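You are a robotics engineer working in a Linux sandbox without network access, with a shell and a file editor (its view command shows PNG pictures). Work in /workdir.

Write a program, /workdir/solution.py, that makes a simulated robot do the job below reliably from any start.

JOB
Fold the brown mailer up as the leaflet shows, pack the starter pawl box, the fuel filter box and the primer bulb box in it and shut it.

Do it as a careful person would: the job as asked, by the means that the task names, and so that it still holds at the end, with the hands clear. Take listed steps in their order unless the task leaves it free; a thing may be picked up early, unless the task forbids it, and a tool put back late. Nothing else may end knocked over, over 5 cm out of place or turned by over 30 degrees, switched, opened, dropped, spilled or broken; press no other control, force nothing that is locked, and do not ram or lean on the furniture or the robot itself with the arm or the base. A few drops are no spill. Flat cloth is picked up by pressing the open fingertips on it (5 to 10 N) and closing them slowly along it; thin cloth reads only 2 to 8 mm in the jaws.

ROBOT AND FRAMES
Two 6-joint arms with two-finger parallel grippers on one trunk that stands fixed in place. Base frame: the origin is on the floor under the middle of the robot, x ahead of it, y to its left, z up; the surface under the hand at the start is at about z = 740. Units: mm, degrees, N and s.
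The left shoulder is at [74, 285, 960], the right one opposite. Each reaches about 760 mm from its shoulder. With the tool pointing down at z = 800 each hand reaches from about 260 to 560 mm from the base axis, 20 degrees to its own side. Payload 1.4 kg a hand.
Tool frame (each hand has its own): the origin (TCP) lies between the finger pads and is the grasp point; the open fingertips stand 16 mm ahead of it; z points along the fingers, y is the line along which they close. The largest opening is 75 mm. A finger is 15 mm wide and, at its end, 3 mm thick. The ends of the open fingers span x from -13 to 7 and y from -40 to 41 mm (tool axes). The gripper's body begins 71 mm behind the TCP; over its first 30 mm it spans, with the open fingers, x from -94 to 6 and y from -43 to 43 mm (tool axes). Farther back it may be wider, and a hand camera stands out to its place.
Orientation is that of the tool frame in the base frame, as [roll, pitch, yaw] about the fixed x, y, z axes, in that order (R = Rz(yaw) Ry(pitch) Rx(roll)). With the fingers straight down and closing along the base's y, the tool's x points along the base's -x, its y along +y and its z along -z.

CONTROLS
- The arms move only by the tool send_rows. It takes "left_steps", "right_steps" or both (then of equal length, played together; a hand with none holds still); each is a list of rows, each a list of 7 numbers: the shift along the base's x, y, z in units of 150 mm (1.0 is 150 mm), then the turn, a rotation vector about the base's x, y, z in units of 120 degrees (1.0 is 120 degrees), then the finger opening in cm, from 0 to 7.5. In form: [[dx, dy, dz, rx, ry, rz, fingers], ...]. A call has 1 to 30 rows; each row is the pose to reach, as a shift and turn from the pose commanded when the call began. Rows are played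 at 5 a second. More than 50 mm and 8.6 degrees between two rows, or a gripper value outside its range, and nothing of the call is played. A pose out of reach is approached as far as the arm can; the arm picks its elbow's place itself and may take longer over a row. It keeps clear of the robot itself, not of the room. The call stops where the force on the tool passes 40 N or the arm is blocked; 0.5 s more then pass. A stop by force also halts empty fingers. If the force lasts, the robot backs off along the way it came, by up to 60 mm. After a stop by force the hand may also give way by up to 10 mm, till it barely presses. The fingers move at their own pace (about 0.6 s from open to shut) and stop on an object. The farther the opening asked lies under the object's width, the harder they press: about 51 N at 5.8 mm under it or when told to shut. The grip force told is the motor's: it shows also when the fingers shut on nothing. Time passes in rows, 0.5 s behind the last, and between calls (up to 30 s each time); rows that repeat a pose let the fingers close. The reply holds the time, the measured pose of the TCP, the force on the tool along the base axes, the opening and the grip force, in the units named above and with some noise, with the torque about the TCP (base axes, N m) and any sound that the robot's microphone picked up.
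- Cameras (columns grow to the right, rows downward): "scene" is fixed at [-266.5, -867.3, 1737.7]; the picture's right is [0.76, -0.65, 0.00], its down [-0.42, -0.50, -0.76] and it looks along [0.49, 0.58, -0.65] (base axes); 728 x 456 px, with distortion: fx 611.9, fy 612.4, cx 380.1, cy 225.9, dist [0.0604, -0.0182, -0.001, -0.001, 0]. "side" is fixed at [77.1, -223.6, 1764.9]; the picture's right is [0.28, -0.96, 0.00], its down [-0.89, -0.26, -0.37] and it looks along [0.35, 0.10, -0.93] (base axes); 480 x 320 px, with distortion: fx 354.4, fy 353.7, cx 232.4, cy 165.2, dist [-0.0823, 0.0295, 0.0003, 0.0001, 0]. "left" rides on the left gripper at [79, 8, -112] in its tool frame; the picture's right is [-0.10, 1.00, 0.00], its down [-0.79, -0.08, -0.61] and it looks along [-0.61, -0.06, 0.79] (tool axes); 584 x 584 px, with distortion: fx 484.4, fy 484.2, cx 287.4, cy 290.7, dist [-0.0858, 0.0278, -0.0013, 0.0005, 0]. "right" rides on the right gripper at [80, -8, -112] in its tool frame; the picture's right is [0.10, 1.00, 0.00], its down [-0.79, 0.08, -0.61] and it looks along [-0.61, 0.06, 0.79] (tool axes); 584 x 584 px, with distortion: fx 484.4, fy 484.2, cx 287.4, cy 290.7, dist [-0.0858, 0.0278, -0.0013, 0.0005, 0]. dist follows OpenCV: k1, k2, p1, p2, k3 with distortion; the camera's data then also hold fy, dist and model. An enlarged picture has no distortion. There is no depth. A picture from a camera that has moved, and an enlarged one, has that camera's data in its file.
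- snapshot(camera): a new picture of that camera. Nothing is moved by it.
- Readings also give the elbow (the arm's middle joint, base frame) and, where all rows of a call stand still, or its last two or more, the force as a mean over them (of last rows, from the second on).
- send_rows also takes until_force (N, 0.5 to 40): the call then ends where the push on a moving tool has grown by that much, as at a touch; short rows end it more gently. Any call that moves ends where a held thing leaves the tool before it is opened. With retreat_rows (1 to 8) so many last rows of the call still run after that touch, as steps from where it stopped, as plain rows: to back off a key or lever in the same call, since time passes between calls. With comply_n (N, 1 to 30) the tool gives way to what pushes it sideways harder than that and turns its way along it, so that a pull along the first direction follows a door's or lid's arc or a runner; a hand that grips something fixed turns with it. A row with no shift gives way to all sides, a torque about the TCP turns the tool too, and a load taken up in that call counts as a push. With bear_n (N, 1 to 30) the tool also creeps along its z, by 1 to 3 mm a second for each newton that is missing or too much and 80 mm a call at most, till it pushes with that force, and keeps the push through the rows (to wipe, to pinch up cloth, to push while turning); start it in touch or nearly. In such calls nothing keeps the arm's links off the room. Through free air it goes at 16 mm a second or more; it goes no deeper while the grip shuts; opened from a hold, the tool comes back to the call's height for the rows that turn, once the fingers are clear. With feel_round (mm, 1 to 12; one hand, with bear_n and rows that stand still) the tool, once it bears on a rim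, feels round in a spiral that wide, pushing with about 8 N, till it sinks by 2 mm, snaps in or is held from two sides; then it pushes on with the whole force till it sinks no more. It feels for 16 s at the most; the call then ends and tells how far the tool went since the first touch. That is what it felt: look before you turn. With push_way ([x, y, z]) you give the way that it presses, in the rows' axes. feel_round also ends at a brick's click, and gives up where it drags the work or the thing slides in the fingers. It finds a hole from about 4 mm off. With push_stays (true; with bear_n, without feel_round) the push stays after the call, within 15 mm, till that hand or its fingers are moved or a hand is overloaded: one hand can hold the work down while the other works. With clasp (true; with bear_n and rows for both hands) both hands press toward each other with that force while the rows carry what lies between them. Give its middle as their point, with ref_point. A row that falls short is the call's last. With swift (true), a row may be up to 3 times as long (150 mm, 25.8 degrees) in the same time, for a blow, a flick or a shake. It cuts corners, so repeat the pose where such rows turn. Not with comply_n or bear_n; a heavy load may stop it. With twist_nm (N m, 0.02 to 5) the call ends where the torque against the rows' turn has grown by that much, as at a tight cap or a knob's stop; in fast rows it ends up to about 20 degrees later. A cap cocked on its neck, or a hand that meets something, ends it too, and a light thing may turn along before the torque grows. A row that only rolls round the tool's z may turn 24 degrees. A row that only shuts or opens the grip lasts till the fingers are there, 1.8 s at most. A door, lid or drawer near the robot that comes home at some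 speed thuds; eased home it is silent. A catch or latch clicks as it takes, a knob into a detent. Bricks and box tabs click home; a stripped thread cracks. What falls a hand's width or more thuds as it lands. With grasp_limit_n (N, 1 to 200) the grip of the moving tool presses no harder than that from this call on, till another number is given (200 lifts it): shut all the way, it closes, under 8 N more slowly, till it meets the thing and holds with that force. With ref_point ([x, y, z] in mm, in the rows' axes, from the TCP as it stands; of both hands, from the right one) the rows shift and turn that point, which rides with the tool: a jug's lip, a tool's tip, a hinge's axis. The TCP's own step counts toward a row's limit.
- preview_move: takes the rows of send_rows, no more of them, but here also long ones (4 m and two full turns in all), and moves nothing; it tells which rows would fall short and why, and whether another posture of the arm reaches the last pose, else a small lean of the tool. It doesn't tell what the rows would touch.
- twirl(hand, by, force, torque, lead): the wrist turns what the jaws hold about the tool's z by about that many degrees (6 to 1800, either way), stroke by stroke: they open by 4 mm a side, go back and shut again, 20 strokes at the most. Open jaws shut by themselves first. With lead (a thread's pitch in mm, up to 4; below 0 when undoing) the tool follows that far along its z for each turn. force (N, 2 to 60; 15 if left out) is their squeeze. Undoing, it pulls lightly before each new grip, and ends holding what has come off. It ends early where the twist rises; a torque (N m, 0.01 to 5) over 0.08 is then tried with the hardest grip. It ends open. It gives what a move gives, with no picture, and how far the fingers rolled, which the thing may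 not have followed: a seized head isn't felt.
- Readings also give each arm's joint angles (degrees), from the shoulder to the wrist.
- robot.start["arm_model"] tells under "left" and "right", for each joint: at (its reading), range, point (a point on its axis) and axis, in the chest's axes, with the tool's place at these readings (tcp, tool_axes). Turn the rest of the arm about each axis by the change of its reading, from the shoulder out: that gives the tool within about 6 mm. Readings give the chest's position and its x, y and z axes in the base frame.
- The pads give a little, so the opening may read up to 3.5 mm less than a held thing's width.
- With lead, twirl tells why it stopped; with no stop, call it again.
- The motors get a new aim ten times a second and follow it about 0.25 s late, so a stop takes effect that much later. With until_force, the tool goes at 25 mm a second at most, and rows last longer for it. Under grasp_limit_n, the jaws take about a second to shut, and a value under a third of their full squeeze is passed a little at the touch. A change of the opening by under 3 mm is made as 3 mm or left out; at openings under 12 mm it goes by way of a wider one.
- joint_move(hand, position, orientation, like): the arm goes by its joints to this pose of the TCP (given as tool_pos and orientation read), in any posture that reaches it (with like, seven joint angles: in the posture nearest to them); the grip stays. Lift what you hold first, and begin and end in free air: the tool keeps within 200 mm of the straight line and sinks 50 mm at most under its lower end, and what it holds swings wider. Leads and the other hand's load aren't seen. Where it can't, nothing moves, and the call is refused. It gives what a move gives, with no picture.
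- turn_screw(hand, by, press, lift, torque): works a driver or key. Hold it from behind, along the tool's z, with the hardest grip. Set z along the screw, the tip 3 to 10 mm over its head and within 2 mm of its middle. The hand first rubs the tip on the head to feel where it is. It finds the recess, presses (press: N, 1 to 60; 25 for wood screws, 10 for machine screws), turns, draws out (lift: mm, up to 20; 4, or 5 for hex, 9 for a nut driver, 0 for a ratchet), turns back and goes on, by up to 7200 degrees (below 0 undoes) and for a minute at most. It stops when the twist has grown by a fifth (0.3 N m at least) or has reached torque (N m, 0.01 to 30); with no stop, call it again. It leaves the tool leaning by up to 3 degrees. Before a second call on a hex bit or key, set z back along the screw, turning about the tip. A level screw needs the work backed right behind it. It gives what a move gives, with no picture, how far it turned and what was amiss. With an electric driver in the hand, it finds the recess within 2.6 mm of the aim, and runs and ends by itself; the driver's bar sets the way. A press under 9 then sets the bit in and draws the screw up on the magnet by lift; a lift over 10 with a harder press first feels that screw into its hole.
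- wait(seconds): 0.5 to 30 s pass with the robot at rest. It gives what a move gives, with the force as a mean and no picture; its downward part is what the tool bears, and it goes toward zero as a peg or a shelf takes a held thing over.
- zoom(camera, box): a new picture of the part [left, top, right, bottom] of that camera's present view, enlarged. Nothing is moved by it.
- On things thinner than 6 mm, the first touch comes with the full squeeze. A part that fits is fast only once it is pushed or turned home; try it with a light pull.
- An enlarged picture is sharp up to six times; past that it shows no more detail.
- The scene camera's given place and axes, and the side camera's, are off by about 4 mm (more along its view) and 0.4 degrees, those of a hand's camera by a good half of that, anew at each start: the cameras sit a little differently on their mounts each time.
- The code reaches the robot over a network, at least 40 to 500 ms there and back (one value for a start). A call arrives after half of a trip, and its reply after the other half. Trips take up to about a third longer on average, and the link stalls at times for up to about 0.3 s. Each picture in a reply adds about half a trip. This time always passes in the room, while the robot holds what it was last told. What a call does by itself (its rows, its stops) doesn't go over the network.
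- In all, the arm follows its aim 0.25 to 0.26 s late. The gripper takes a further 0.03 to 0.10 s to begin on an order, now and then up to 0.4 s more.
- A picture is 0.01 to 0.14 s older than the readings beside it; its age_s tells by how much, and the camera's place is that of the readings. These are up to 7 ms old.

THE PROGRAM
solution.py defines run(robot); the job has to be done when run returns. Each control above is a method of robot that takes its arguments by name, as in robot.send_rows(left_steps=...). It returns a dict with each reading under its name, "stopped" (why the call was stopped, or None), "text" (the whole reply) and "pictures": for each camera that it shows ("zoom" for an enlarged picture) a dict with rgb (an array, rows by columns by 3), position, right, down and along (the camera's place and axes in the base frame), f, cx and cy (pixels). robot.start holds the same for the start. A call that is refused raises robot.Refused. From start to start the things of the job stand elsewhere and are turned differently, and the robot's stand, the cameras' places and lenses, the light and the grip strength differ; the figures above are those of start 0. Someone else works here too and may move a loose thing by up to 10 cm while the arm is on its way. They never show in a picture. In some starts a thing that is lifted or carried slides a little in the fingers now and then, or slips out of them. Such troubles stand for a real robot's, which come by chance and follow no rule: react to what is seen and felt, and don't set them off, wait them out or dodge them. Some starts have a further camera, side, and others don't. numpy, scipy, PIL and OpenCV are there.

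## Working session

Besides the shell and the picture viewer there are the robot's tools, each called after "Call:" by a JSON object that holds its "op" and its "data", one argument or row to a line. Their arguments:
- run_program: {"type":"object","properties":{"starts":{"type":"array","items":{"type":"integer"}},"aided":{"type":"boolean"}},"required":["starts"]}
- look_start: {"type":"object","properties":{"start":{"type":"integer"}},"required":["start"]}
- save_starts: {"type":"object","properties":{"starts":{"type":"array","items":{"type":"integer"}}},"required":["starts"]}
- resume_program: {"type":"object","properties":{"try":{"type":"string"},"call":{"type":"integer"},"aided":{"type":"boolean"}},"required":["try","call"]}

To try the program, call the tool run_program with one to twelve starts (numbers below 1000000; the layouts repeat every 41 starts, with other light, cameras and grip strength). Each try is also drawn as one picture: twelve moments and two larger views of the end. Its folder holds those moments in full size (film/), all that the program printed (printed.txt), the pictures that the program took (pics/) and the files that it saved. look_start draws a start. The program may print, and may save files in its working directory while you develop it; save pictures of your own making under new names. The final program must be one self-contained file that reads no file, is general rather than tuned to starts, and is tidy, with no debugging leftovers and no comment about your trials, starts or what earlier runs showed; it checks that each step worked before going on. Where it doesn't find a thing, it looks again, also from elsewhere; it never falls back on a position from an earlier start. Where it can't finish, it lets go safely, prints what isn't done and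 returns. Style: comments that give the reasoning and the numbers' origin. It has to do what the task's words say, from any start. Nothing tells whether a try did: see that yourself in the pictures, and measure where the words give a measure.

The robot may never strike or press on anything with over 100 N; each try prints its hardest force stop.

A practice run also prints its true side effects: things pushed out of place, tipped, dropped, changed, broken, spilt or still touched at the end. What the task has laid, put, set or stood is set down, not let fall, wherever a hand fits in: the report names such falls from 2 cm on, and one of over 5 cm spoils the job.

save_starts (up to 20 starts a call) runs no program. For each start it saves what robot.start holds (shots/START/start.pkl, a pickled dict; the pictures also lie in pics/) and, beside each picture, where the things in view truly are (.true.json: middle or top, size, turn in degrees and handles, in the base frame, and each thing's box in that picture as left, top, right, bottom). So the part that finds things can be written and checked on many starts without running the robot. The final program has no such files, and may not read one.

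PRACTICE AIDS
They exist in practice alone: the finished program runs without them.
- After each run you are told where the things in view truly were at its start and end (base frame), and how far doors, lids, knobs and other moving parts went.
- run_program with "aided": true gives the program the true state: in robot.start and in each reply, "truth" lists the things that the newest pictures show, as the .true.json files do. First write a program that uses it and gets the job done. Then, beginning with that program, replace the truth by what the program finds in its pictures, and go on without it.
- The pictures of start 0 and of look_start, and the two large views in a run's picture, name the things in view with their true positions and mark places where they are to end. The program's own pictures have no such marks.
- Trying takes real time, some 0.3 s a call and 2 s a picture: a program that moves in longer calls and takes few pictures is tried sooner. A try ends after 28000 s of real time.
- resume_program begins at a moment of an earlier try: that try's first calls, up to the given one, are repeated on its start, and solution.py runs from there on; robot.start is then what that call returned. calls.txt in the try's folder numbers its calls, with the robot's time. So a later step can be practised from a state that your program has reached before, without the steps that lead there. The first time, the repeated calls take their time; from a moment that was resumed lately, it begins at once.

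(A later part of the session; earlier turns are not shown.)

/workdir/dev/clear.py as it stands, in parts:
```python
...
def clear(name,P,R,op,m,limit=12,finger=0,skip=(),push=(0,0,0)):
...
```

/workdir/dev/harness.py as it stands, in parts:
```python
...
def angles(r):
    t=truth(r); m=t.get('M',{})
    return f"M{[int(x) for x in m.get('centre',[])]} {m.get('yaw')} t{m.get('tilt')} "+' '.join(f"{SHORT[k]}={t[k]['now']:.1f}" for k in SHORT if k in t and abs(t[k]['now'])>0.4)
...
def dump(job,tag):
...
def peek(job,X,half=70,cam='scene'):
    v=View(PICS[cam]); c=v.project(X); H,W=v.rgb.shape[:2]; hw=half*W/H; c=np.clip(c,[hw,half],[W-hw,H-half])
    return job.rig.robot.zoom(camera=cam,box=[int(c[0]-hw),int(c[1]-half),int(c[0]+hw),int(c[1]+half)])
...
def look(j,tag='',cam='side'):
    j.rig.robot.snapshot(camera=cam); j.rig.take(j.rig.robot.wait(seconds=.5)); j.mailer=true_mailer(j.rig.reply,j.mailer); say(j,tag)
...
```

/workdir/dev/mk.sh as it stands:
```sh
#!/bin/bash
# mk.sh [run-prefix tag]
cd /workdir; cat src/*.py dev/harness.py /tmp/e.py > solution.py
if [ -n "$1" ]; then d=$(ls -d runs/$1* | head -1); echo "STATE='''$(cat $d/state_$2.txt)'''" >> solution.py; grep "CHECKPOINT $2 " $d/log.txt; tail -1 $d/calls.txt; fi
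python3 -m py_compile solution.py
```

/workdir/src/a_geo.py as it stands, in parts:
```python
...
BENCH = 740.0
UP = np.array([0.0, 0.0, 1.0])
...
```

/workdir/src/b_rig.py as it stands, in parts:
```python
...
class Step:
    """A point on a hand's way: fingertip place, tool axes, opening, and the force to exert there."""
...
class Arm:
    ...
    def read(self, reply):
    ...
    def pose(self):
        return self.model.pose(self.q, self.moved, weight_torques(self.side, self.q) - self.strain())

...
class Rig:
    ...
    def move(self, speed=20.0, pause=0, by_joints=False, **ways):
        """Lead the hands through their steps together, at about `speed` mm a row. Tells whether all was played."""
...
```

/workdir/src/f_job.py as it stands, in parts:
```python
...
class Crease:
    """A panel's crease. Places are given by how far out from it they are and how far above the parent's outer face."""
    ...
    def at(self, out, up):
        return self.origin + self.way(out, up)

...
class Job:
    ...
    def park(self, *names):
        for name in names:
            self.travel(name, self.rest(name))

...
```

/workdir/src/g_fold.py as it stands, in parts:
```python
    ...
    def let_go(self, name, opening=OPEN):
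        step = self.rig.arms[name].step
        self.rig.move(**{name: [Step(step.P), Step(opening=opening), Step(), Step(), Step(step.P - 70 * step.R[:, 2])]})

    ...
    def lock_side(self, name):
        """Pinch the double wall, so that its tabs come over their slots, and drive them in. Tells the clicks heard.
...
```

```bash
cd /workdir && cat src/g_fold.py; cat /tmp/e.py
```

```text
    # ------------------------------------------------------------ basic moves on the card

    def approach(self, name, P, R, opening, height=60.0, finger=0):
        """Come over P through free air and down to just above it."""
        self.travel(name, Step(P + height * UP, R, opening, finger=finger))
        self.rig.move(**{name: Step(P + 10 * UP, finger=finger)})
        self.rig.settle(name)

    def hold(self, name, P, R, push, opening=POKE, height=90.0):
        """Come down on P and keep pressing there, so that the mailer stays put."""
        self.approach(name, P, R, opening, height)
        self.rig.move(**{name: [Step(P), Step(P, push=push)]}, speed=12, pause=1)

    def crack(self, name, crease, radius, top, squeeze, lift):
        """Bend a flat flap up by friction, so that it keeps a gap to the bench. Tells the angle it got to.

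        One finger stands on the bench and presses its pad against the flap's cut edge. The pad must be nearly
        upright to meet the 3 mm edge at its foot; a lean of 4 degrees just keeps the other finger off the card.
        """
        rig, arm = self.rig, self.rig.arms[name]
        R = crease.leaning(4)
        outer = np.sign(R[:, 1] @ crease.out)
        self.approach(name, crease.at(radius + 12, 0), R, 70, 40, outer)
        rig.move(**{name: [Step(crease.at(radius + 12, 0), push=-3 * UP, finger=outer),
                           Step(crease.at(radius, 0), push=crease.way(-squeeze, -4), finger=outer)]}, speed=8, pause=1)
        self.note('edge', name)
        best = 0.0
        for angle in np.arange(5, top + 25, 5):
            rig.move(**{name: Step(crease.polar(radius, angle, 1), push=crease.turned(-squeeze, -lift * min(1, .17 + angle / 15), angle), finger=outer)}, speed=10)
            P, R = arm.pose()
            tip = P + outer * arm.gap / 2 * R[:, 1]
            reached, held = crease.angle_at(tip, 1), np.linalg.norm(tip - crease.at(0, MID)) > radius - 14
            self.note(f'crack {angle} {reached:.0f} r{np.linalg.norm(tip - crease.at(0, MID)):.1f}', name)
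            best = max(best, reached) if held else best
            if reached > top or not held:
                break
        if held:
            rig.move(**{name: [Step(crease.polar(radius, reached, 1), finger=outer), Step(crease.polar(radius + 20, reached), finger=outer)]})
        else:
            rig.move(**{name: [Step(tip + 25 * UP, finger=outer), Step(crease.at(radius + 12, (tip - crease.origin) @ UP + 30), finger=outer)]})
        return best

    def get_under(self, name, crease, radius, depth, top, squeeze, lift):
        """Bring the shut fingertips `depth` under a flap that lies on the bench."""
        rig = self.rig
        for attempt in range(4):
            if self.crack(name, crease, radius, top, squeeze, lift) < top - 6 and attempt % 2 == 0:
                continue
            rig.move(**{name: [Step(crease.at(radius + 24, 50), crease.leaning(52), 0), Step(crease.at(radius + 17, 12))]})
            rig.move(**{name: [Step(crease.at(radius + 15, 2), push=-2 * UP), Step(crease.at(radius - depth, 2), push=crease.way(-3, -2))]}, speed=10)
            self.note('under', name)
            if rig.miss(name) @ crease.out < depth - 1:
                return
            rig.move(**{name: [Step(crease.at(radius + 15, 3)), Step(crease.at(radius + 20, 40))]})
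        raise Trouble("a flap could not be lifted off the bench")

    def sweep(self, name, crease, path, moment, most=14.0):
        """Push a panel round its crease. `path` lists radius, angle and tool axes.

        The arm is soft, so each step is sent with the force that the last one turned out to need.
        """
        rig, arm = self.rig, self.rig.arms[name]
        for radius, angle, R in path:
            normal = crease.turned(0, -1, angle)
            rig.move(**{name: Step(crease.polar(radius, angle, TOUCH), R, push=moment / radius * normal)}, speed=14)
            lag = -rig.miss(name) @ normal
            self.note(f'sweep {radius:.0f} {angle:.0f} M{moment:.0f} lag {lag:.1f} at {crease.angle_at(arm.pose()[0], TOUCH):.0f}', name)
            moment = np.clip(moment + .7 * lag / arm.give(normal) * radius, 0, most * radius)
        return crease.angle_at(arm.pose()[0], TOUCH)

    def pinch_pose(self, mailer, aside, camera):
        """Fingertips astride the standing front wall, 28 mm down from its top."""
        crease = Crease(mailer, "front", aside)
        angle = mailer.angles["front"]
        return crease.polar(35, angle), leaning(crease.out, 90 - angle, camera * crease.along)

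    def carry(self, goal):
        """Take the mailer by its front wall and slide it toward `goal`, as far as one hold allows."""
        rig, m = self.rig, self.mailer
        change = np.array([goal.x - m.x, goal.y - m.y, wrap(goal.yaw - m.yaw)])
        stages = [Mailer(*([m.x, m.y, m.yaw] + f * change), m.angles) for f in np.linspace(0, 1, 11)]

        def merit(choice):
            arm, room = rig.arms[choice[0]], []
            for stage in stages:
                q = arm.model.joints(*self.pinch_pose(stage, *choice[1:]))
                if margin(q) < 6 or body_clearance(arm.side, q) < 12 or (stage.at(0, -1) - stage.at(0, 0))[1] * arm.side < -.75:
                    break
                room.append(margin(q))
            return len(room), min(room, default=0)

        choice = max(((name, aside, camera) for name in HANDS for aside in (-45, 45) for camera in (-1, 1)), key=merit)
        name, count = choice[0], merit(choice)[0]
        poses = [self.pinch_pose(stage, *choice[1:]) for stage in stages[:count]]
        P, R = poses[0]
        self.travel(name, Step(P + 50 * UP, R, 40))
        rig.move(**{name: Step(P)})
        rig.settle(name)
        rig.move(**{name: Step(opening=0)}, grasp_limit_n=25, pause=4)
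        self.note(f'pinched {choice} {count}', name)
        rig.move(**{name: [Step(P + 3 * UP, R) for P, R in poses]}, speed=18)
        rig.settle(name)
        self.note('carried', name)
        self.mailer = stages[count - 1]
        rig.move(**{name: Step(opening=30)}, pause=1)
        rig.move(**{name: Step(poses[-1][0] + 70 * UP)})
        self.park(name)
        return count == len(stages)

    def lift_off(self, name):
        P = self.rig.arms[name].step.P
        self.rig.move(**{name: [Step(P), Step(P + 100 * UP)]})

    def pinch(self, name, start, hold, squeeze):
        """Come astride a standing panel along the fingers, shut them on it, lead it to `hold` and press there."""
        rig = self.rig
        self.travel(name, Step(start.P - 60 * start.R[:, 2], start.R, start.opening))
        rig.move(**{name: start})
        rig.move(**{name: Step(opening=0)}, grasp_limit_n=squeeze, pause=3)
        self.note('pinched', name)
        rig.move(**{name: [Step(hold.P, hold.R), hold]}, speed=14)
        self.note('holding', name)

    def let_go(self, name, opening=OPEN):
        step = self.rig.arms[name].step
        self.rig.move(**{name: [Step(step.P), Step(opening=opening), Step(), Step(), Step(step.P - 70 * step.R[:, 2])]})

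    def hold_wall(self, name):
        """Hold the mailer by its front wall, near the hand's own end; that also stands the wall upright."""
        m, s = self.mailer, -self.rig.arms[name].side
        P, R = m.at(s * 65, -56.5, 32), leaning(m.way(s, 0), 15, m.way(s, 0))
        self.pinch(name, Step(P + m.way(0, -4), R, 50), Step(P, R, push=-12 * UP), 40)
        m.angles["front"] = 90

    def hold_lid(self, name):
        """Hold the mailer by the upper corner of its lid and press down through it, the back wall nearly upright.

        The open jaws first come round the wing, and the far finger draws it up from wherever it leans.
        """
        rig, m, s = self.rig, self.mailer, -self.rig.arms[name].side

        def grip(back, aside, up, tilt, ahead=0.0, **options):
            crease = Crease(Mailer(m.x, m.y, m.yaw, m.angles | {"back": back}), "lid", s * aside)
            R = turn(m.way(-1, 0), tilt) @ leaning(m.way(s, 0), 50, m.way(s, 0))
            return Step(crease.polar(up, m.angles["lid"]) - m.way(0, ahead), R, **options)

        wide = grip(68, 120, 62, 0, opening=OPEN)
        self.travel(name, Step(wide.P + m.way(s * 45, 0, 15), wide.R, OPEN))
        rig.move(**{name: [wide, grip(83, 120, 62, 0, 36)]}, speed=14)
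        self.note('drawn', name)
        rig.move(**{name: [grip(82, 120, 62, 6), grip(82, 68, 80, 8 - m.angles["lid"])]})
        rig.move(**{name: Step(opening=0)}, grasp_limit_n=40, pause=3)
        self.note('pinched', name)
        tilt = 3 - m.angles["lid"]
        rig.move(**{name: [grip(82, 68, 80, tilt + 5, push=-4 * UP), grip(87, 68, 80, tilt, push=-10 * UP)]}, speed=10)
        self.note('holding', name)
        m.angles["back"] = 87

    def stand_front(self, name):
        """Push the front wall upright; its worn crease then keeps it within a few degrees of that."""
        m, s = self.mailer, -self.rig.arms[name].side
        crease = Crease(m, "front", s * 70)
        self.travel(name, Step(crease.polar(42, 45, 10) + 25 * UP + m.way(0, -20), self.side_axes(name, 40, 50), 0))
        self.rig.move(**{name: [Step(crease.polar(42, 45, 8)), Step(crease.polar(42, 70, 8)), Step(crease.polar(42, 89, 7), push=crease.turned(0, -1.5, 90))]}, speed=14)
        self.note('nudged', name)
        self.rig.move(**{name: Step(crease.polar(48, 55, 8))})
        m.angles["front"] = 84

    def side_axes(self, name, lean, forward):
        """Tool axes that lean out to the hand's own side of the mailer, turned by `forward` toward its front."""
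        m, s = self.mailer, -self.rig.arms[name].side
        return leaning(m.way(s * cosd(forward), -sind(forward)), lean, m.way(-s * sind(forward), -cosd(forward)))

    def fold_ear(self, name, wall):
        """Push an ear round until it nearly lies against its wall; it springs back to about a right angle."""
        rig, m = self.rig, self.mailer
        ear = wall + "ear" + ("R" if name == "right" else "L")
        crease = Crease(m, ear, 73 if wall == "back" else -84)
        lean, forward = (50, [10, 20, 55]) if wall == "back" else (40, [0, 5, 10])
        path = [Step(crease.polar(38, a, 8), self.side_axes(name, lean, np.interp(a, [0, 70, 165], forward)), push=crease.turned(0, -f, a))
                for a, f in ((-15, 0), (10, 2), (35, 3), (60, 2.5), (85, 2), (110, 1.6), (135, 1.6), (158, 1.8))]
        start = crease.at(40, -28) + 6 * UP
        self.travel(name, Step(start + 45 * crease.out + 15 * UP, path[0].R, 0))
        rig.move(**{name: Step(start)})
        self.note('start', name)
        for step in path:
            rig.move(**{name: step}, speed=12)
            self.note(f'{ear} {crease.angle_at(rig.arms[name].pose()[0], 8):.0f}', name)
        rig.move(**{name: [Step(crease.polar(40, 140, 8)), Step(crease.polar(40, 130, 8) + 55 * UP), Step(m.at(-rig.arms[name].side * 170, -20, 110))]})
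        m.angles[ear] = 86
        self.note('done', name)

    def scoop(self, name, crease, radius, squeeze, lift):
        """Lift a flat flap by friction on its cut edge, and lean the finger until it slips underneath."""
        rig, arm = self.rig, self.rig.arms[name]
        R = crease.leaning(4)
        outer = np.sign(R[:, 1] @ crease.out)
        self.approach(name, crease.at(radius + 12, 0), R, 70, 40, outer)
        rig.move(**{name: [Step(crease.at(radius + 12, 0), push=-3 * UP, finger=outer),
                           Step(crease.at(radius, 0), push=crease.way(-squeeze, -4), finger=outer)]}, speed=8, pause=1)
        self.note('edge', name)
        for angle, lean, depth, share in ((5, 4, 0, 1), (10, 8, 1, 1), (15, 20, 4, .9), (20, 35, 12, .6), (26, 50, 22, .3)):
            rig.move(**{name: Step(crease.polar(radius - depth, angle, 1), crease.leaning(lean), finger=outer,
                                   push=crease.turned(-squeeze * share, -lift * min(1, .17 + angle / 15), angle))}, speed=14)
            self.note(f'scoop {angle}', name)
        return outer

    def raise_side(self, name):
        rig, tag = self.rig, "R" if name == "right" else "L"
        crease = Crease(self.mailer, "outer" + tag)
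        outer = self.scoop(name, crease, 130.4, 6, 2)
        rig.move(**{name: [Step(crease.polar(104, a, 1), crease.leaning(52), push=crease.turned(0, -1.5, a), finger=outer) for a in (40, 55, 70, 85)]}, speed=20)
        self.note('up', name)
        rig.move(**{name: [Step(crease.polar(r, a, 1), finger=outer) for r, a in ((105, 65), (115, 42), (160, 36))]}, speed=25)
        self.mailer.angles["outer" + tag] = 44
        self.note('back', name)

    def roll_side(self, name):
        rig, tag = self.rig, "R" if name == "right" else "L"
        crease = Crease(self.mailer, "outer" + tag, -24)

        def axes(lean):
            return crease.leaning(lean) @ turn([0, 1, 0], -22)

        inner = -np.sign(axes(0)[:, 1] @ crease.out)
        self.travel(name, Step(crease.polar(155, 28, 1), axes(48), 30, finger=inner))
        rig.move(**{name: [Step(crease.polar(108, a, 2), push=crease.turned(0, -f, a), finger=inner) for a, f in ((36, 0), (55, 1), (72, 1), (90, 1))]})
        self.note('up', name)
        for angle, lean, radius, force in ((110, 45, 42, 2.5), (130, 45, 42, 3), (150, 42, 40, 3), (180, 30, 40, 3), (205, 15, 40, 3), (230, 3, 40, 3), (255, 0, 38, 2)):
            strip = min(180, angle)
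            tip = crease.polar(63, 90) + crease.turned(7, 0, strip) + crease.turned(radius, 2, angle)
            opening = min(OPEN, (3 - (tip - crease.origin) @ crease.out) / cosd(lean)) if angle > 140 else 40
            rig.move(**{name: Step(tip, axes(lean), opening, crease.turned(0, -force, angle), inner)}, speed=12)
            self.note(f'roll {angle}', name)

    def lock_side(self, name):
        """Pinch the double wall, so that its tabs come over their slots, and drive them in. Tells the clicks heard.

        The wall reads 9.3 mm when closed up; asking for 9 gives a squeeze light enough for the pads to slide, and as
        they slide down they draw the inner wall with them.
        """
        rig, tag = self.rig, "R" if name == "right" else "L"
        crease = Crease(self.mailer, "outer" + tag, -24)
        rig.move(**{name: Step(crease.at(-4, 20), opening=9)}, grasp_limit_n=200, pause=3)
        grip = rig.reply[name + "_grip_force"]
        self.note(f'pinched G{grip} o{rig.arms[name].gap}', name)
        rig.move(**{name: Step(crease.at(-4, 20), push=-min(26, 8 + .9 * grip) * UP)}, speed=12, pause=1)
        self.note('slid', name)
        P = rig.arms[name].pose()[0]
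        rig.move(**{name: [Step(P), Step(opening=24), Step()]})
        self.note('released', name)
        top = P + (BENCH + 66 - P[2]) * UP + 12 * crease.along - 2 * crease.out
        rig.move(**{name: [Step(P + (BENCH + 82 - P[2]) * UP), Step(top + 16 * UP, opening=0), Step()]})
        self.note('above', name)
        rig.move(**{name: [Step(top), Step(top, push=-17 * UP)]}, speed=10, pause=1)
        self.note('pressed', name)
        rig.move(**{name: [Step(top), Step(top + 40 * UP)]})
        self.mailer.angles.update({"outer" + tag: 90, "top" + tag: 90, "inner" + tag: 90, "frontear" + tag: 90, "backear" + tag: 90})
def experiment(robot,j,g,m):
    j.lock_side('right'); say(j,'locked'); dump(j,'sideR')
    j.hold_wall('right'); j.let_go('left'); look(j,'changed')
    j.raise_side('left'); j.roll_side('left'); dump(j,'nearL'); j.lock_side('left'); j.park('left'); j.let_go('right',40); j.park('right'); look(j,'end')
    peek(j,j.mailer.at(0,0,30),80,'scene')
    dump(j,'tray')
```

```bash
cd /workdir && cat src/d_cam.py; cat dev/show.sh dev/mont.py dev/clear.py dev/dry.py; cat runs/068_start2/log.txt | cut -c1-260 | tail -50
```

```text
# ---------------------------------------------------------------- cameras

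class View:
    """One picture with its camera."""

    def __init__(self, picture):
        self.rgb = picture["rgb"]
        self.K = np.array([[picture["f"], 0, picture["cx"]], [0, picture.get("fy", picture["f"]), picture["cy"]], [0, 0, 1.0]])
        self.dist = np.array(picture.get("dist", [0] * 5), float)
        U, _, Vt = np.linalg.svd(np.array([picture["right"], picture["down"], picture["along"]], float).T)
        self.C, self.R = np.array(picture["position"], float), U @ Vt
        self.smooth = cv2.GaussianBlur(self.rgb.astype(np.float32), (0, 0), 0.8)
        self.hidden = np.zeros(self.rgb.shape[:2], bool)

    def project(self, X):
        c = (np.asarray(X, float) - self.C) @ self.R
        depth = np.maximum(c[..., 2], 1.0)
        x, y = c[..., 0] / depth, c[..., 1] / depth
        k1, k2, p1, p2, k3 = self.dist
        r2 = np.minimum(x * x + y * y, 1.5)
        gain = 1 + r2 * (k1 + r2 * (k2 + r2 * k3))
        x, y = x * gain + 2 * p1 * x * y + p2 * (r2 + 2 * x * x), y * gain + p1 * (r2 + 2 * y * y) + 2 * p2 * x * y
        return np.stack([self.K[0, 0] * x + self.K[0, 2], self.K[1, 1] * y + self.K[1, 2]], -1)

    def rays(self, pixels):
        """Viewing directions in the camera's own axes."""
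        flat = cv2.undistortPointsIter(np.asarray(pixels, float).reshape(-1, 1, 2), self.K, self.dist, None, None, (3, 20, 1e-6))
        return np.c_[flat.reshape(-1, 2), np.ones(len(flat))]

    def hide_own_fingers(self, P, R, opening):
        mask = np.zeros(self.hidden.shape, np.uint8)
        for s in (-1, 1):
            corners = [(x, s * (opening / 2 + y), z) for x, thick, z in ((6, 3, 0), (-4, 3, 0), (7, 28, -72), (-60, 20, -72)) for y in (0, thick)]
            cv2.fillConvexPoly(mask, cv2.convexHull(self.project(P + np.array(corners) @ R.T).astype(np.int32)), 1)
        mask[int(.76 * len(mask)):] = 1  # the fingers' rail
        self.hidden |= cv2.dilate(mask, np.ones((17, 17), np.uint8)) > 0


def card_outline(view):
    """Sub-pixel points on the border of the brown card, with their outward normals."""
    f = view.smooth
    warmth = f[..., 0] - f[..., 2]
    chroma = warmth / (f.sum(2) + 30)
    likely = (chroma > 0.12) & (f[..., 0] > 70) & ~view.hidden
    if likely.sum() < 200:
        return np.zeros((0, 2)), np.zeros((0, 2))
    level = np.median(warmth[likely])
    card = ((chroma > 0.6 * np.median(chroma[likely])) & (warmth > 0.4 * level)).astype(np.uint8)
    loops = [c[:, 0] for c in cv2.findContours(card, cv2.RETR_LIST, cv2.CHAIN_APPROX_NONE)[0] if len(c) > 15]
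    if not loops:
        return np.zeros((0, 2)), np.zeros((0, 2))
    x, y = np.vstack(loops).T
    soft = cv2.GaussianBlur(warmth, (0, 0), 1.0)
    slope = np.c_[cv2.Sobel(soft, cv2.CV_32F, 1, 0)[y, x], cv2.Sobel(soft, cv2.CV_32F, 0, 1)[y, x]] / 8
    steep = np.linalg.norm(slope, axis=1)
    height, width = warmth.shape
    keep = (steep > level * 0.06) & (x > 4) & (y > 4) & (x < width - 5) & (y < height - 5) & ~view.hidden[y, x]
    pixels, normals = np.c_[x, y][keep].astype(np.float32), -slope[keep] / steep[keep, None]
    if not keep.any():
        return pixels, normals
    offsets = np.arange(-3, 3.01, 0.5, dtype=np.float32)
    probe = pixels[:, None] + offsets[None, :, None] * normals[:, None]
    fall = np.maximum(-np.diff(cv2.remap(f[..., 0], probe[..., 0], probe[..., 1], cv2.INTER_LINEAR)), 0) ** 3 + 1e-6
    return pixels + ((fall @ (offsets[:-1] + .25)) / fall.sum(1))[:, None] * normals, normals


def flat_border():
    """Points and outward normals all round the flat blank and its four slots."""
    shapes = [np.array(p[3], np.float32) for p in PANELS.values()]
    slots = [np.array([(88.9, 17.9), (88.9, 41.4), (93.5, 41.4), (93.5, 17.9)], np.float32)[::su * sv] * np.float32([su, sv])
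             for su in (1, -1) for sv in (1, -1)]
    points, normals = [], []
    for k, loop in enumerate(shapes + slots):
        for a, b in zip(loop, np.roll(loop, -1, 0)):
            count = max(1, int(np.linalg.norm(b - a) * 2))
            normal = unit([b[1] - a[1], a[0] - b[0]])
            for p in a + (np.arange(count)[:, None] + .5) / count * (b - a):
                beyond = tuple(map(float, p + 0.7 * normal))
                if k >= len(shapes) or all(cv2.pointPolygonTest(s, beyond, False) < 0 for s in shapes):
                    points.append(p)
                    normals.append(normal)
    return np.array(points), np.array(normals)


BORDER, BORDER_NORMALS = flat_border()
BORDER_TREE = cKDTree(np.hstack([BORDER, 6 * BORDER_NORMALS]))
AHEAD = np.array([0, 0, 150.0])  # a camera's place is expressed at this point before it, where the fingers work


def camera_over_blank(view, mailer, spread=(15, 5)):
    """Pose of the camera in the flat blank's frame, from the blank's outline; None if it does not fit."""
    pixels, normals = card_outline(view)
    if len(pixels) < 100:
        return None
    rays, beside = view.rays(pixels), view.rays(pixels + np.c_[-normals[:, 1], normals[:, 0]])
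    C0, R0 = mailer.local(view.C), mailer.axes.T @ view.R
    prior = np.diag(np.repeat([spread[0], np.radians(spread[1])], 3) ** -2.0)

    def pose(x):
        R = Rotation.from_rotvec(x[3:]).as_matrix() @ R0
        return C0 + (R0 - R) @ AHEAD + x[:3], R

    def on_card(x, r):
        C, R = pose(x)
        d = r @ R.T
        depth = (THICK - C[2]) / np.minimum(d[:, 2], -1e-3)
        return C[:2] + depth[:, None] * d[:, :2], depth

    x = np.zeros(6)
    typical = np.median(on_card(x, rays)[1])
    grain = max(1.0, typical / view.K[0, 0] / .6)
    for scale in (25, 15, 10, 6, 4, 2, 1, .6, .5, .5):
        scale = max(scale, grain / 2)
        a, depth = on_card(x, rays)
        along = on_card(x, beside)[0] - a
        outward = np.c_[-along[:, 1], along[:, 0]] / np.linalg.norm(along, axis=1)[:, None]
        i = BORDER_TREE.query(np.hstack([a, 6 * outward]))[1]
        ok = (depth < 3 * typical) & ((outward * BORDER_NORMALS[i]).sum(1) > .7) & (np.linalg.norm(a - BORDER[i], axis=1) < 3 * scale + 1)
        if ok.sum() < 60:
            return None
        i, near = i[ok], min(typical, 200 * grain) / depth[ok]

        def gaps(x):
            return ((on_card(x, rays[ok])[0] - BORDER[i]) * BORDER_NORMALS[i]).sum(1) * near

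        e = gaps(x)
        weight = 1 / np.hypot(scale, e) / 3
        J = np.stack([(gaps(x + 1e-5 * d) - e) / 1e-5 for d in np.eye(6)], 1) * weight[:, None]
        information = J.T @ J + prior
        x = x - np.linalg.solve(information, J.T @ (e * weight) + prior @ x)
    close = abs(e) < grain
    if close.sum() < 200 or np.sqrt(np.mean(np.minimum(abs(e) / grain, 1) ** 2)) > .42:
        return None
    return (*pose(x), np.linalg.inv(information))


def fingertip_rays(view, P, R, opening):
    """Viewing directions of the two open fingers' points, dark against the card; None where they don't stand out."""
    brightness = view.smooth.max(2)
    found = []
    for s in (-1, 1):
        x0, y0 = (view.project(P + R @ [5, s * (opening / 2 + 1.6), 0]) - [30, 28]).astype(int)
        window = brightness[y0:y0 + 70, x0:x0 + 60]
        light, dark = np.median(window[:12]), np.percentile(window[45:], 10)
        if light < 1.7 * dark or window[:12].min() < 0.75 * light:
            return None
        _, labels, stats, _ = cv2.connectedComponentsWithStats((window < (light + dark) / 2).astype(np.uint8))
        finger = labels == 1 + stats[1:, 4].argmax()
        top = np.flatnonzero(finger.sum(1) >= 3)[0]
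        if top > 55:
            return None
        found.append([x0 + np.flatnonzero(finger[top + 2]).mean(), y0 + top])
    return view.rays(found)


class Sample:
    """One calibration picture: the arm's readings and what its camera saw."""

    def __init__(self, arm, view, fit, tips):
        P, R = chain(arm.side, arm.q)[:2]
        self.name, self.q, self.way, self.torques = arm.name, arm.q, arm.moved, weight_torques(arm.side, arm.q)
        self.mount = R.T @ (view.C - P), R.T @ view.R
        self.C, self.R, covariance = fit
        # what the model cannot explain: about 0.7 mm and 0.2 degrees
        self.whiten = np.linalg.inv(np.linalg.cholesky(covariance + np.diag(np.repeat([.7, np.radians(.2)], 3) ** 2)))
        self.tips, self.opening = tips, arm.gap


def camera_pose(model, q, way, mount, torques=None):
    P, R = model.pose(q, way, torques)
    return P + R @ (mount[0] + model.camera_shift), R @ model.camera_turn @ mount[1]


def calibrate(arms, samples, mailer, spread=(6, 6, .6)):
    """Fit both arms' models and the blank's place to the samples. Gives the blank and each sample's misfit."""
    n = len(ArmModel.MEAN)

    def unpack(x):
        models = {name: ArmModel(arms[name].side, ArmModel.MEAN + ArmModel.SPREAD * x[k * n:k * n + n]) for k, name in enumerate(HANDS)}
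        return models, Mailer(*(np.array([mailer.x, mailer.y, mailer.yaw]) + x[-3:] * spread))

    def misfits(x):
        models, blank = unpack(x)
        out = []
        for s in samples:
            model = models[s.name]
            C, R = camera_pose(model, s.q, s.way, s.mount, s.torques)
            R = blank.axes.T @ R
            pose = s.whiten @ np.r_[blank.local(C) - s.C + (R - s.R) @ AHEAD, rotvec(R @ s.R.T)]
            tips = np.zeros(4)
            if s.tips is not None:
                points = np.array([[5.7, side * (s.opening / 2 + 1.6), 0] for side in (-1, 1)])
                seen = (points - s.mount[0] - model.camera_shift) @ model.camera_turn @ s.mount[1]
                tips = (seen[:, :2] - seen[:, 2:] * s.tips[:, :2]).ravel() / .8
            out.append(np.r_[pose, tips])
        return np.array(out)

    start = np.r_[np.concatenate([(arms[name].model.numbers - ArmModel.MEAN) / ArmModel.SPREAD for name in HANDS]), 0, 0, 0]
    x = least_squares(lambda x: np.r_[misfits(x).ravel(), x], start, loss="soft_l1", f_scale=2, ftol=1e-3).x
    models, blank = unpack(x)
    for name in HANDS:
        arms[name].model = models[name]
    return blank, np.linalg.norm(misfits(x)[:, :6], axis=1)
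#!/bin/bash
d=$(ls -dt /workdir/runs/* | head -1); echo $d; date; cat $d/log.txt 2>/dev/null | sed -E 's/ (RT|RI|Rw|Lw|LT|LI|RO|LO|T|L|LBe|RBe)=-?[01]\.[0-9]//g; s/, 74[12]\]/]/; s/ t0//; s/\[ +/[/g; s/  +/ /g' | grep -v "${1:-zzzz}"
tail -5 $d/printed.txt
import sys,glob,cv2,numpy as np,os
# usage: mont.py run cols width [pattern|indices]
run=sys.argv[1]
if run=='last': run=sorted(glob.glob('/workdir/runs/*'),key=os.path.getmtime)[-1]
else: run=sorted(glob.glob(f'/workdir/runs/{run}*'))[0]
cols=int(sys.argv[2]); W=int(sys.argv[3])
fs=sorted(glob.glob(run+'/pics/*.png'))
fs=[f for f in fs if not os.path.basename(f).startswith('000')]
for a in sys.argv[4:]:
    if a=='film': fs=sorted(glob.glob(run+'/film/*.png'))
    elif ':' in a: fs=fs[slice(*[int(x) if x else None for x in a.split(':')])]
    elif a[0].isdigit(): fs=[fs[int(x)] for x in a.split(',') if x]
    else: fs=[f for f in fs if any(x in os.path.basename(f) for x in a.split(','))]
ims=[]
for f in fs:
    im=cv2.imread(f); im=cv2.resize(im,(W,int(im.shape[0]*W/im.shape[1])),interpolation=cv2.INTER_AREA)
    cv2.putText(im,os.path.basename(f)[:-4],(3,14),0,0.5,(0,255,255),1); ims.append(im)
rows=[]
for i in range(0,len(ims),cols):
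    r=ims[i:i+cols]; H=max(x.shape[0] for x in r)
    r=[np.pad(x,((0,H-x.shape[0]),(0,0),(0,0))) for x in r]+[np.zeros((H,W,3),np.uint8)]*(cols-len(r))
    rows.append(np.hstack(r))
cv2.imwrite('/tmp/m.png',np.vstack(rows)); print(run,len(ims))
exec(open('/workdir/dev/load.py').read())
def _box(x,y,z,d=5):
    g=np.stack(np.meshgrid(*[np.linspace(a,b,max(2,int(abs(b-a)/d)+1)) for a,b in (x,y,z)],indexing='ij'),-1)
    m=np.zeros(g.shape[:3],bool); m[[0,-1]]=1; m[:,[0,-1]]=1; m[:,:,[0,-1]]=1; return g[m]
def _cyl(a,b,r):
    a,b=np.array(a,float),np.array(b,float); w=unit(b-a); e=unit(cross(w,[.3,.5,.8])); f=cross(w,e); t=np.radians(np.arange(0,360,15))
    ring=np.cos(t)[:,None]*e+np.sin(t)[:,None]*f
    return np.vstack([p+r*ring for p in np.linspace(a,b,int(np.linalg.norm(b-a)/6)+2)]+[p+k*r*ring for p in(a,b) for k in(0,.35,.7)])
def _finger():
    out=[]
    for z in np.arange(0,73.1,2):
        lo=np.interp(z,[0,21,40,51,59,63,73],[-6,-23,-41,-56,-76,-96,-96]); th=np.interp(z,[0,20,60,73],[3,6.5,25,26])
        out.append(_box((lo,7),(0,th),(-z,-z),4))
    return np.vstack(out)
FG=_finger()
def hand_points(side,op):
    parts={'f+':FG+[0,op/2,0],'f-':(FG+[0,op/2,0])*[1,-1,1],'rack':_box((-96,8),(-max(40,op/2+26),max(40,op/2+26)),(-86,-74)),'rail':_box((-94,7),(-43,43),(-98,-84)),
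      'motor':np.vstack([_cyl((-44,0,-98),(-44,0,-212),29),_box((-95,-73),(-15,15),(-122,-98))]),'cam':np.vstack([_box((73,99),(8*side-13,8*side+13),(-150,-124)),_cyl((-15,0,-135),(80,8*side,-135),5)])}
    return parts
def arm_points(name,P,R,op):
    side=1 if name=='left' else -1; q=inverse(side,np.asarray(P,float),R); parts={k:P+v@R.T for k,v in hand_points(side,op).items()}
    if q is not None:
        _,_,p,a=chain(side,q); parts['j5']=_cyl(p[4],p[4]+100*a[4],31); parts['link']=np.vstack([_cyl(p[3],p[4],33),_cyl(p[3]-45*a[3],p[3]+45*a[3],36)]); parts['fore']=_cyl(p[2],p[3],36)
    return q,parts
def _poly_dist(poly,X):
    poly=np.array(poly,float); a=poly; b=np.roll(poly,-1,0); d=X[:,None]-a; e=b-a
    t=np.clip((d*e).sum(2)/np.maximum((e*e).sum(1),1e-9),0,1); dist=np.linalg.norm(d-t[...,None]*e,axis=2).min(1)
    c=((a[:,1]>X[:,None,1])!=(b[:,1]>X[:,None,1]))&(X[:,None,0]<a[:,0]+(X[:,None,1]-a[:,1])*e[:,0]/np.where(e[:,1]==0,1e-9,e[:,1]))
    return np.where(c.sum(1)%2==1,0,dist)
def clear(name,P,R,op,m,limit=12,finger=0,skip=(),push=(0,0,0)):
    P=np.asarray(P,float)-finger*op/2*R[:,1]; side=1 if name=='left' else -1
    q,parts=arm_points(name,P,R,op); out=[]
    names=np.concatenate([[k]*len(v) for k,v in parts.items()]); X=np.vstack(list(parts.values()))
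    for n,(Rp,t) in m.frames().items():
        if n in skip: continue
        L=(X-t)@Rp; near=abs(L[:,2]-MID)<limit+2
        if not near.any(): continue
        d=np.hypot(_poly_dist(PANELS[n][3],L[near,:2]),np.maximum(abs(L[near,2]-MID)-MID,0)); i=d.argmin()
        if d[i]<limit:
            T=(X[near][d<d[i]+.7]-P)@R; out.append(f"{n}:{d[i]:.0f}({names[near][i]} x{T[:,0].mean():.0f} z{T[:,2].max():.0f}..{T[:,2].min():.0f})")
    far=np.linalg.norm(X-P,axis=1)>40+op/2; low=X[far,2].min()-BENCH
    if low<limit: out.append(f"bench:{low:.0f}")
    if q is None: return 'UNREACH '+' '.join(out)
    c=posed(name,P,R,op,push)[1]
    return f"m{margin(q):.0f}/{margin(c):.0f} b{body_clearance(side,c):.0f} "+' '.join(out)
def between(l,r):
    A=np.vstack(list(arm_points('left',*l[:3])[1].values())); B=np.vstack(list(arm_points('right',*r[:3])[1].values()))
    a,b=posed('left',*l),posed('right',*r)
    return f"arms {cKDTree(A).query(B)[0].min():.0f} cmd {armgap(a[1],a[2],b[1],b[2],False):.0f}" if a and b else 'unreach'
# dry.py run-prefix : plays solution.py on a kinematic stand-in, from the last reply of that run
import sys,pickle,glob,os,runpy,numpy as np,copy
from scipy.spatial.transform import Rotation
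os.makedirs('/tmp/dry',exist_ok=True); d=sorted(glob.glob(f'/workdir/runs/{sys.argv[1]}*'))[0]
L=pickle.load(open(d+'/rec.pkl','rb')); os.chdir('/tmp/dry'); open('log.txt','w')
G=runpy.run_path('/workdir/solution.py')
last=[r for n,k,r in L if 'left_tool_pos' in r][-1]
pics={}
for n,k,r in L: pics.update(r.get('pictures',{}))
base=pickle.load(open('/workdir/shots/2/start.pkl','rb'))['pictures']
class Fake:
    class Refused(Exception): pass
    def __init__(s):
        s.r=dict(last,stopped=None,text='',pictures={**base,**pics,'zoom':base['scene']}); s.start=s.r; s.n=0; s.t0=s.r['clock']
        s.cmd={}
        if 'STATE' in G:
            j=G['restore'](s,G['STATE'])
            for n,a in j.rig.arms.items():
                P,R=G['chain'](a.side,a.aim)[:2]; s.cmd[n]=(P-16*R[:,2],R)
    def out(s,dt):
        s.r=dict(s.r,clock=s.r['clock']+dt); s.n+=1
        for n,(P,R) in s.cmd.items(): s.r[n+'_tool_pos']=list(P); s.r[n+'_orientation']=list(Rotation.from_matrix(R).as_euler('xyz',degrees=True))
        return dict(s.r)
    def joint_move(s,hand,position,orientation,like=None):
        s.cmd[hand]=np.array(position),Rotation.from_euler('xyz',orientation,degrees=True).as_matrix(); return s.out(3)
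    def send_rows(s,**k):
        for n in('left','right'):
            if n+'_steps' in k:
                rows=k[n+'_steps']; r=np.array(rows[-1]); P,R=s.cmd[n]; s.cmd[n]=P+150*r[:3],Rotation.from_rotvec(np.radians(120*r[3:6])).as_matrix()@R; s.r[n+'_opening']=r[6]*10
        return s.out(.8+.2*len(rows))
    def wait(s,seconds): return s.out(seconds+.3)
    def snapshot(s,**k): return s.out(.4)
    zoom=snapshot
f=Fake(); G['run'](f); t=open('log.txt').read()
print(t if len(sys.argv)>2 else '\n'.join(l for l in t.split('\n') if ' miss [' not in l)); print('calls',f.n,'time',round(f.r['clock']-f.t0))
pinched G5.7 o10.1 r [ 93.  -25.   27.7] miss [-1.3 -1.   7.7] F[-1.   2.3 -6.1] o10 M[397, 7, 741] -90.0 t0 F=83.9 B=83.8 T=-1.0 RO=89.8 RT=69.4 RI=109.1 RFe=89.5 LBe=78.5 Rw=1.1
slid r [ 92.5 -30.7   7.8] miss [ -1.8  -6.7 -12.2] F[ 1.5 -1.1 -6.6] o10 M[397, 6, 741] -90.0 t0 F=83.9 B=83.8 T=-1.0 RO=89.7 RT=77.5 RI=102.8 RFe=89.5 LBe=78.5 Rw=1.1
released r [ 95.8 -31.8   6.1] miss [ 3.3 -1.1 -1.7] F[-0.5  0.8 -1.7] o24 M[397, 6, 741] -90.0 t0 F=82.9 B=83.7 T=-1.0 RO=89.6 RT=77.7 RI=101.5 RFe=89.5 LBe=78.5 Rw=1.1
above r [ 91.1 -18.9  82.1] miss [ 0.6 -0.2  0.1] F[ 0.2 -0.4  0.8] o0 M[397, 6, 742] -90.0 t0 F=82.9 B=83.7 T=-1.0 RO=89.6 RT=77.7 RI=101.5 RFe=89.5 LBe=78.5 Rw=1.1
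pressed r [ 89.4 -17.1  70.1] miss [-1.1  1.6  4.1] F[ -0.3   1.  -19.4] o0 M[397, 6, 741] -90.0 t0 F=83.4 B=85.3 L=-1.6 T=-1.0 RO=89.6 RT=84.6 RI=94.7 RFe=89.4 LBe=78.5 Rw=1.1 heard: click, click
locked M[397, 6, 743] -90.0 t1 F=87.8 B=86.7 L=-1.9 T=-1.0 RO=89.5 RT=86.5 RI=92.8 RFe=89.5 LBe=78.5 Rw=1.1
CHECKPOINT sideR clock 552.8 calls 7
travel right 0.0 1 [19.8 25.7]
pinched r [ 64.4 -58.8  30.8] miss [-0.6  1.7 -1.2] F[-0. -0. -0.] o2 M[395, 7, 743] -90.0 t1 F=88.0 B=86.9 L=-2.1 T=-1.0 RO=89.5 RT=86.5 RI=92.8 RFe=89.5 LBe=78.5 Rw=1.1
holding r [ 64.7 -58.2  28.6] miss [-0.3 -1.7 -3.4] F[ 0.7 -0.4 -7.5] o2 M[395, 7, 741] -90.0 t0 F=89.8 B=87.1 L=-3.9 T=-1.0 RO=89.6 RT=86.5 RI=92.8 RFe=89.5 LBe=78.5 Rw=1.1
changed M[395, 7, 741] -90.0 t0 F=90.0 B=87.6 L=-3.9 T=-1.0 RO=89.6 RT=86.5 RI=92.8 RFe=89.5 LFe=86.7 Rw=1.1
travel left 0.0 2 [44.5  8.2]
edge l [-192.8   -2.2    2.7] miss [ 1.  -2.2  0.3] F[ 5.2 -0.1 -3.7] o70 M[395, 7, 741] -90.0 t0 F=90.1 B=87.7 RO=89.6 RT=86.5 RI=92.8 RFe=89.5 LFe=86.6 LBe=78.5
scoop 5 l [-192.6   -1.7   12.6] miss [ 0.8 -1.7 -1.7] F[ 5.1 -0.2  1.2] o70 M[395, 7, 741] -90.0 t0 F=90.1 B=87.7 RO=89.6 RT=86.5 RI=92.8 LO=2.9 LT=2.1 LI=1.8 RFe=89.5 LFe=86.6 LBe=78.5
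scoop 10 l [-188.3   -0.4   29.3] miss [ 2.9 -0.4  1.5] F[ 4.9 -0.2  1.7] o70 M[395, 6, 741] -91.0 t0 F=90.1 RO=89.6 RT=86.5 RI=92.8 LO=3.5 LT=7.9 LI=7.6 RFe=89.5 LFe=86.6 LBe=78.5
scoop 15 l [-178.7   -1.9   50. ] miss [ 9.1 -1.9  4.8] F[ 2.9 -0.2  1.1] o70 M[395, 5, 741] -91.0 t0 F=90.1 RO=89.6 RT=86.5 RI=92.8 LO=11.2 LT=11.1 LI=10.3 RFe=89.5 LFe=86.6 LBe=78.5
scoop 20 l [-174.    -3.3   66.4] miss [ 7.2 -3.3  5.2] F[1.2 0.2 1.3] o70 M[395, 5, 742] -91.0 t0 F=90.1 RO=89.6 RT=86.5 RI=92.8 LO=15.1 LT=12.1 LI=11.2 RFe=89.5 LFe=86.6 LBe=78.5
scoop 26 l [-173.2   -2.5   78.5] miss [ 0.5 -2.5  3.6] F[1.7 0.4 0.7] o70 M[396, 5, 742] -91.0 t0 F=90.1 RO=89.6 RT=86.5 RI=92.8 LO=19.2 LT=10.6 LI=9.4 RFe=89.5 LFe=86.6 LBe=78.5
up l [-85.6  -3.  131.2] miss [ 1.2 -3.  -1.4] F[ 0.7  0.1 -0.4] o70 M[396, 5, 741] -91.0 t0 F=90.1 RO=89.6 RT=86.5 RI=92.8 LO=80.4 LT=6.6 LI=5.8 RFe=89.5 LFe=88.9 LBe=88.4
back l [-206.5   -1.6  122.2] miss [ 0.3 -1.6 -0.1] F[-0.4  0.1  0.3] o70 M[395, 5, 741] -91.0 t0 F=90.1 B=87.6 RO=89.6 RT=86.5 RI=92.8 LO=36.9 LT=1.4 LI=1.4 RFe=89.5 Rw=1.1
travel left -0.5 1 [36.  24.6]
up l [-110.7  -25.6   98.2] miss [-0.4 -1.6 -0.1] F[ 1.4  0.4 -0.9] o30 M[395, 5, 741] -91.0 t0 F=90.2 RO=89.6 RT=86.5 RI=92.8 LO=87.6 LT=4.1 LI=3.2 RFe=89.5 LFe=89.4 LBe=89.3
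roll 110 l [-95.5 -26.3  97.9] miss [ 2.  -2.3  0.8] F[ 2.2  0.5 -1.8] o40 M[395, 5, 741] -91.0 t0 F=90.2 RO=89.6 RT=86.5 RI=92.8 LO=90.4 LT=12.3 LI=10.5 RFe=89.5 LFe=90.0 LBe=90.0
roll 130 l [-81.3 -26.6  89.5] miss [ 1.2 -2.6  0.3] F[ 2.8  0.8 -2.6] o40 M[395, 5, 741] -91.0 t0 F=90.2 RO=89.6 RT=86.5 RI=92.8 LO=90.4 LT=28.3 LI=13.8 RFe=89.5 LFe=90.0 LBe=90.0
roll 150 l [-77.8 -27.7  71.8] miss [ 2.2 -3.7  1.3] F[ 2.5  1.4 -4.1] o58 M[395, 5, 741] -91.0 t0 F=90.2 RO=89.6 RT=86.5 RI=92.8 LO=90.4 LT=47.9 LI=13.3 RFe=89.5 LFe=90.0 LBe=90.0
roll 180 l [-77.9 -27.   48.7] miss [-1.6 -3.  -3.4] F[-0.6 -0.5 -1.8] o58 M[395, 5, 741] -91.0 t0 F=90.2 RO=89.6 RT=86.5 RI=92.8 LO=88.4 LT=87.4 LI=11.5 RFe=89.5 LFe=89.4 LBe=89.3
roll 205 l [-80.8 -26.1  41.3] miss [-3.1 -2.1 -1.8] F[-1.1 -0.2 -2.1] o49 M[395, 5, 741] -91.0 t0 F=90.2 RO=89.6 RT=86.5 RI=92.8 LO=86.2 LT=85.7 LI=38.3 RFe=89.5 LFe=89.3 LBe=89.1
roll 230 l [-88.1 -26.1  33.5] miss [-5.4 -2.1 -0.6] F[-1.4 -0.3 -0.6] o38 M[395, 5, 741] -91.0 t0 F=90.2 RO=89.6 RT=86.5 RI=92.8 LO=88.8 LT=98.1 LI=50.7 RFe=89.5 LFe=89.4 LBe=89.4
roll 255 l [-89.1 -25.2  30. ] miss [ 1.3 -1.2  1.7] F[-1.9 -0.   0.3] o24 M[395, 5, 741] -91.0 t0 F=90.2 RO=89.6 RT=86.5 RI=92.8 LO=89.1 LT=98.1 LI=62.7 RFe=89.5 LFe=89.5 LBe=89.4
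CHECKPOINT nearL clock 606.6 calls 34
pinched G32.7 o14.6 l [-89.8 -26.1  29.4] miss [ 4.5 -2.1  9.4] F[ 0.8  2.4 -6.8] o15 M[395, 5, 741] -91.0 t0 F=90.2 RO=89.6 RT=86.5 RI=92.8 LO=90.4 LT=73.7 LI=96.9 RFe=89.5 LFe=90.0 LBe=90.0
NEAR BODY left -0.7417154369439629
slid l [-89.9 -27.2  25.6] miss [ 4.4 -3.2  5.6] F[  0.4   1.6 -31.3] o14 M[395, 5, 741] -91.0 t0 F=90.2 RO=89.6 RT=86.5 RI=92.8 LO=90.3 LT=72.5 LI=99.3 RFe=89.5 LFe=89.8 LBe=89.8
released l [-87.8 -25.9  30.5] miss [2.1 1.3 4.9] F[-0.2  0.1  0.3] o24 M[395, 5, 741] -91.0 t0 F=90.3 RO=89.6 RT=86.5 RI=92.8 LO=88.5 LT=71.5 LI=89.1 RFe=89.5 LFe=89.4 LBe=89.4
above l [-87.5 -15.8  81.8] miss [ 0.4 -0.6 -0.2] F[-0.1 -0.   0. ] o0 M[395, 5, 742] -90.0 t0 F=90.3 RO=89.6 RT=86.5 RI=92.8 LO=51.4 LT=53.8 LI=57.0 RFe=89.5 LFe=86.9 LBe=84.9
pressed l [-85.3 -14.3  68.6] miss [2.6 1.  2.6] F[  0.1   0.7 -18.6] o0 M[395, 5, 741] -90.0 t0 F=90.3 RO=89.6 RT=86.5 RI=92.8 LO=51.0 LT=52.0 LI=67.6 RFe=89.5 LFe=86.9 LBe=85.3
travel left 0.0 1 [  0.3 124.4]
travel right 0.0 1 [ 33.7 122.4]
end M[395, 5, 741] -90.0 t0 RO=89.6 RT=86.5 RI=92.8 LO=50.7 LI=57.0 RFe=89.5 LFe=86.9 Rw=1.0
CHECKPOINT tray clock 634.0 calls 46
```

View /workdir/start0/pics/000_scene.png

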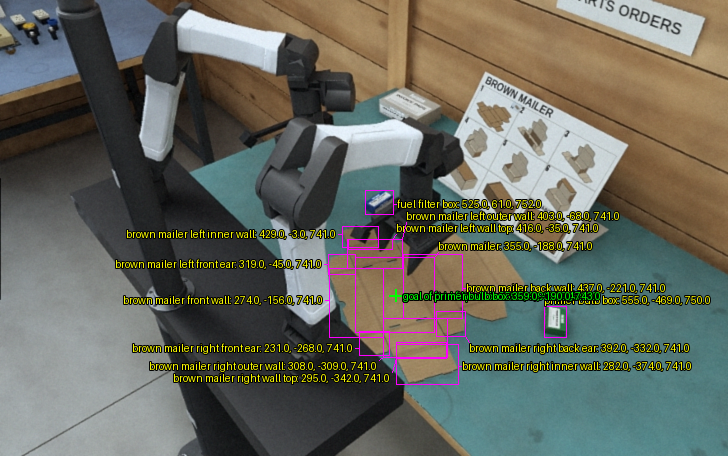

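```bash
cd /workdir && python3 - <<'E'
s=open('src/g_fold.py').read()
i=s.index('    def lock_side(')
s=s[:i]+'''    def lock_side(self, name):
        """Pinch the double wall, so that its tabs come over their slots, and drive them in. Tells the clicks heard.

        The tabs drag on the floor, so the first pinch is low down and hard. The wall then reads 9.3 mm; asking for 9
        gives a squeeze light enough for the pads to slide, and as they slide down they draw the inner wall with them.
        """
        rig, arm, tag = self.rig, self.rig.arms[name], "R" if name == "right" else "L"
        crease = Crease(self.mailer, "outer" + tag, -24)
        rig.heard.clear()
        rig.move(**{name: Step(crease.at(-13, 15), opening=32)}, speed=10)
        self.note('low', name)
        rig.move(**{name: Step(crease.at(-4, 17), opening=0)}, grasp_limit_n=200, pause=3)
        self.note(f'hard G{rig.reply[name + "_grip_force"]} o{arm.gap}', name)
        rig.move(**{name: [Step(opening=13), Step(), Step(opening=9)]}, pause=2)
        grip = rig.reply[name + "_grip_force"]
        self.note(f'pinched G{grip} o{arm.gap}', name)
        rig.move(**{name: Step(crease.at(-4, 10), push=-min(22, 8 + .9 * grip) * UP)}, speed=12, pause=1)
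        self.note('slid', name)
        P = arm.pose()[0]
        rig.move(**{name: [Step(P), Step(opening=24), Step()]})
        self.note('released', name)
        top = P + (BENCH + 66 - P[2]) * UP + 12 * crease.along - 2 * crease.out
        rig.move(**{name: [Step(P + (BENCH + 82 - P[2]) * UP), Step(top + 16 * UP, opening=0), Step()]})
        self.note('above', name)
        rig.move(**{name: [Step(top), Step(top, push=-17 * UP)]}, speed=10, pause=1)
        self.note('pressed', name)
        rig.move(**{name: [Step(top), Step(top + 40 * UP)]})
        self.mailer.angles.update({"outer" + tag: 90, "top" + tag: 90, "inner" + tag: 90, "frontear" + tag: 90, "backear" + tag: 90})
'''
open('src/g_fold.py','w').write(s)
E
cat > /tmp/e.py <<'E'
def experiment(robot,j,g,m):
    j.lock_side('left'); j.park('left'); j.let_go('right',40); j.park('right'); look(j,'end')
    peek(j,j.mailer.at(0,0,30),80,'scene')
    dump(j,'tray')
E
dev/mk.sh 068 nearL
```

```text
CHECKPOINT nearL clock 606.6 calls 34
322 634.3 s zoom
```

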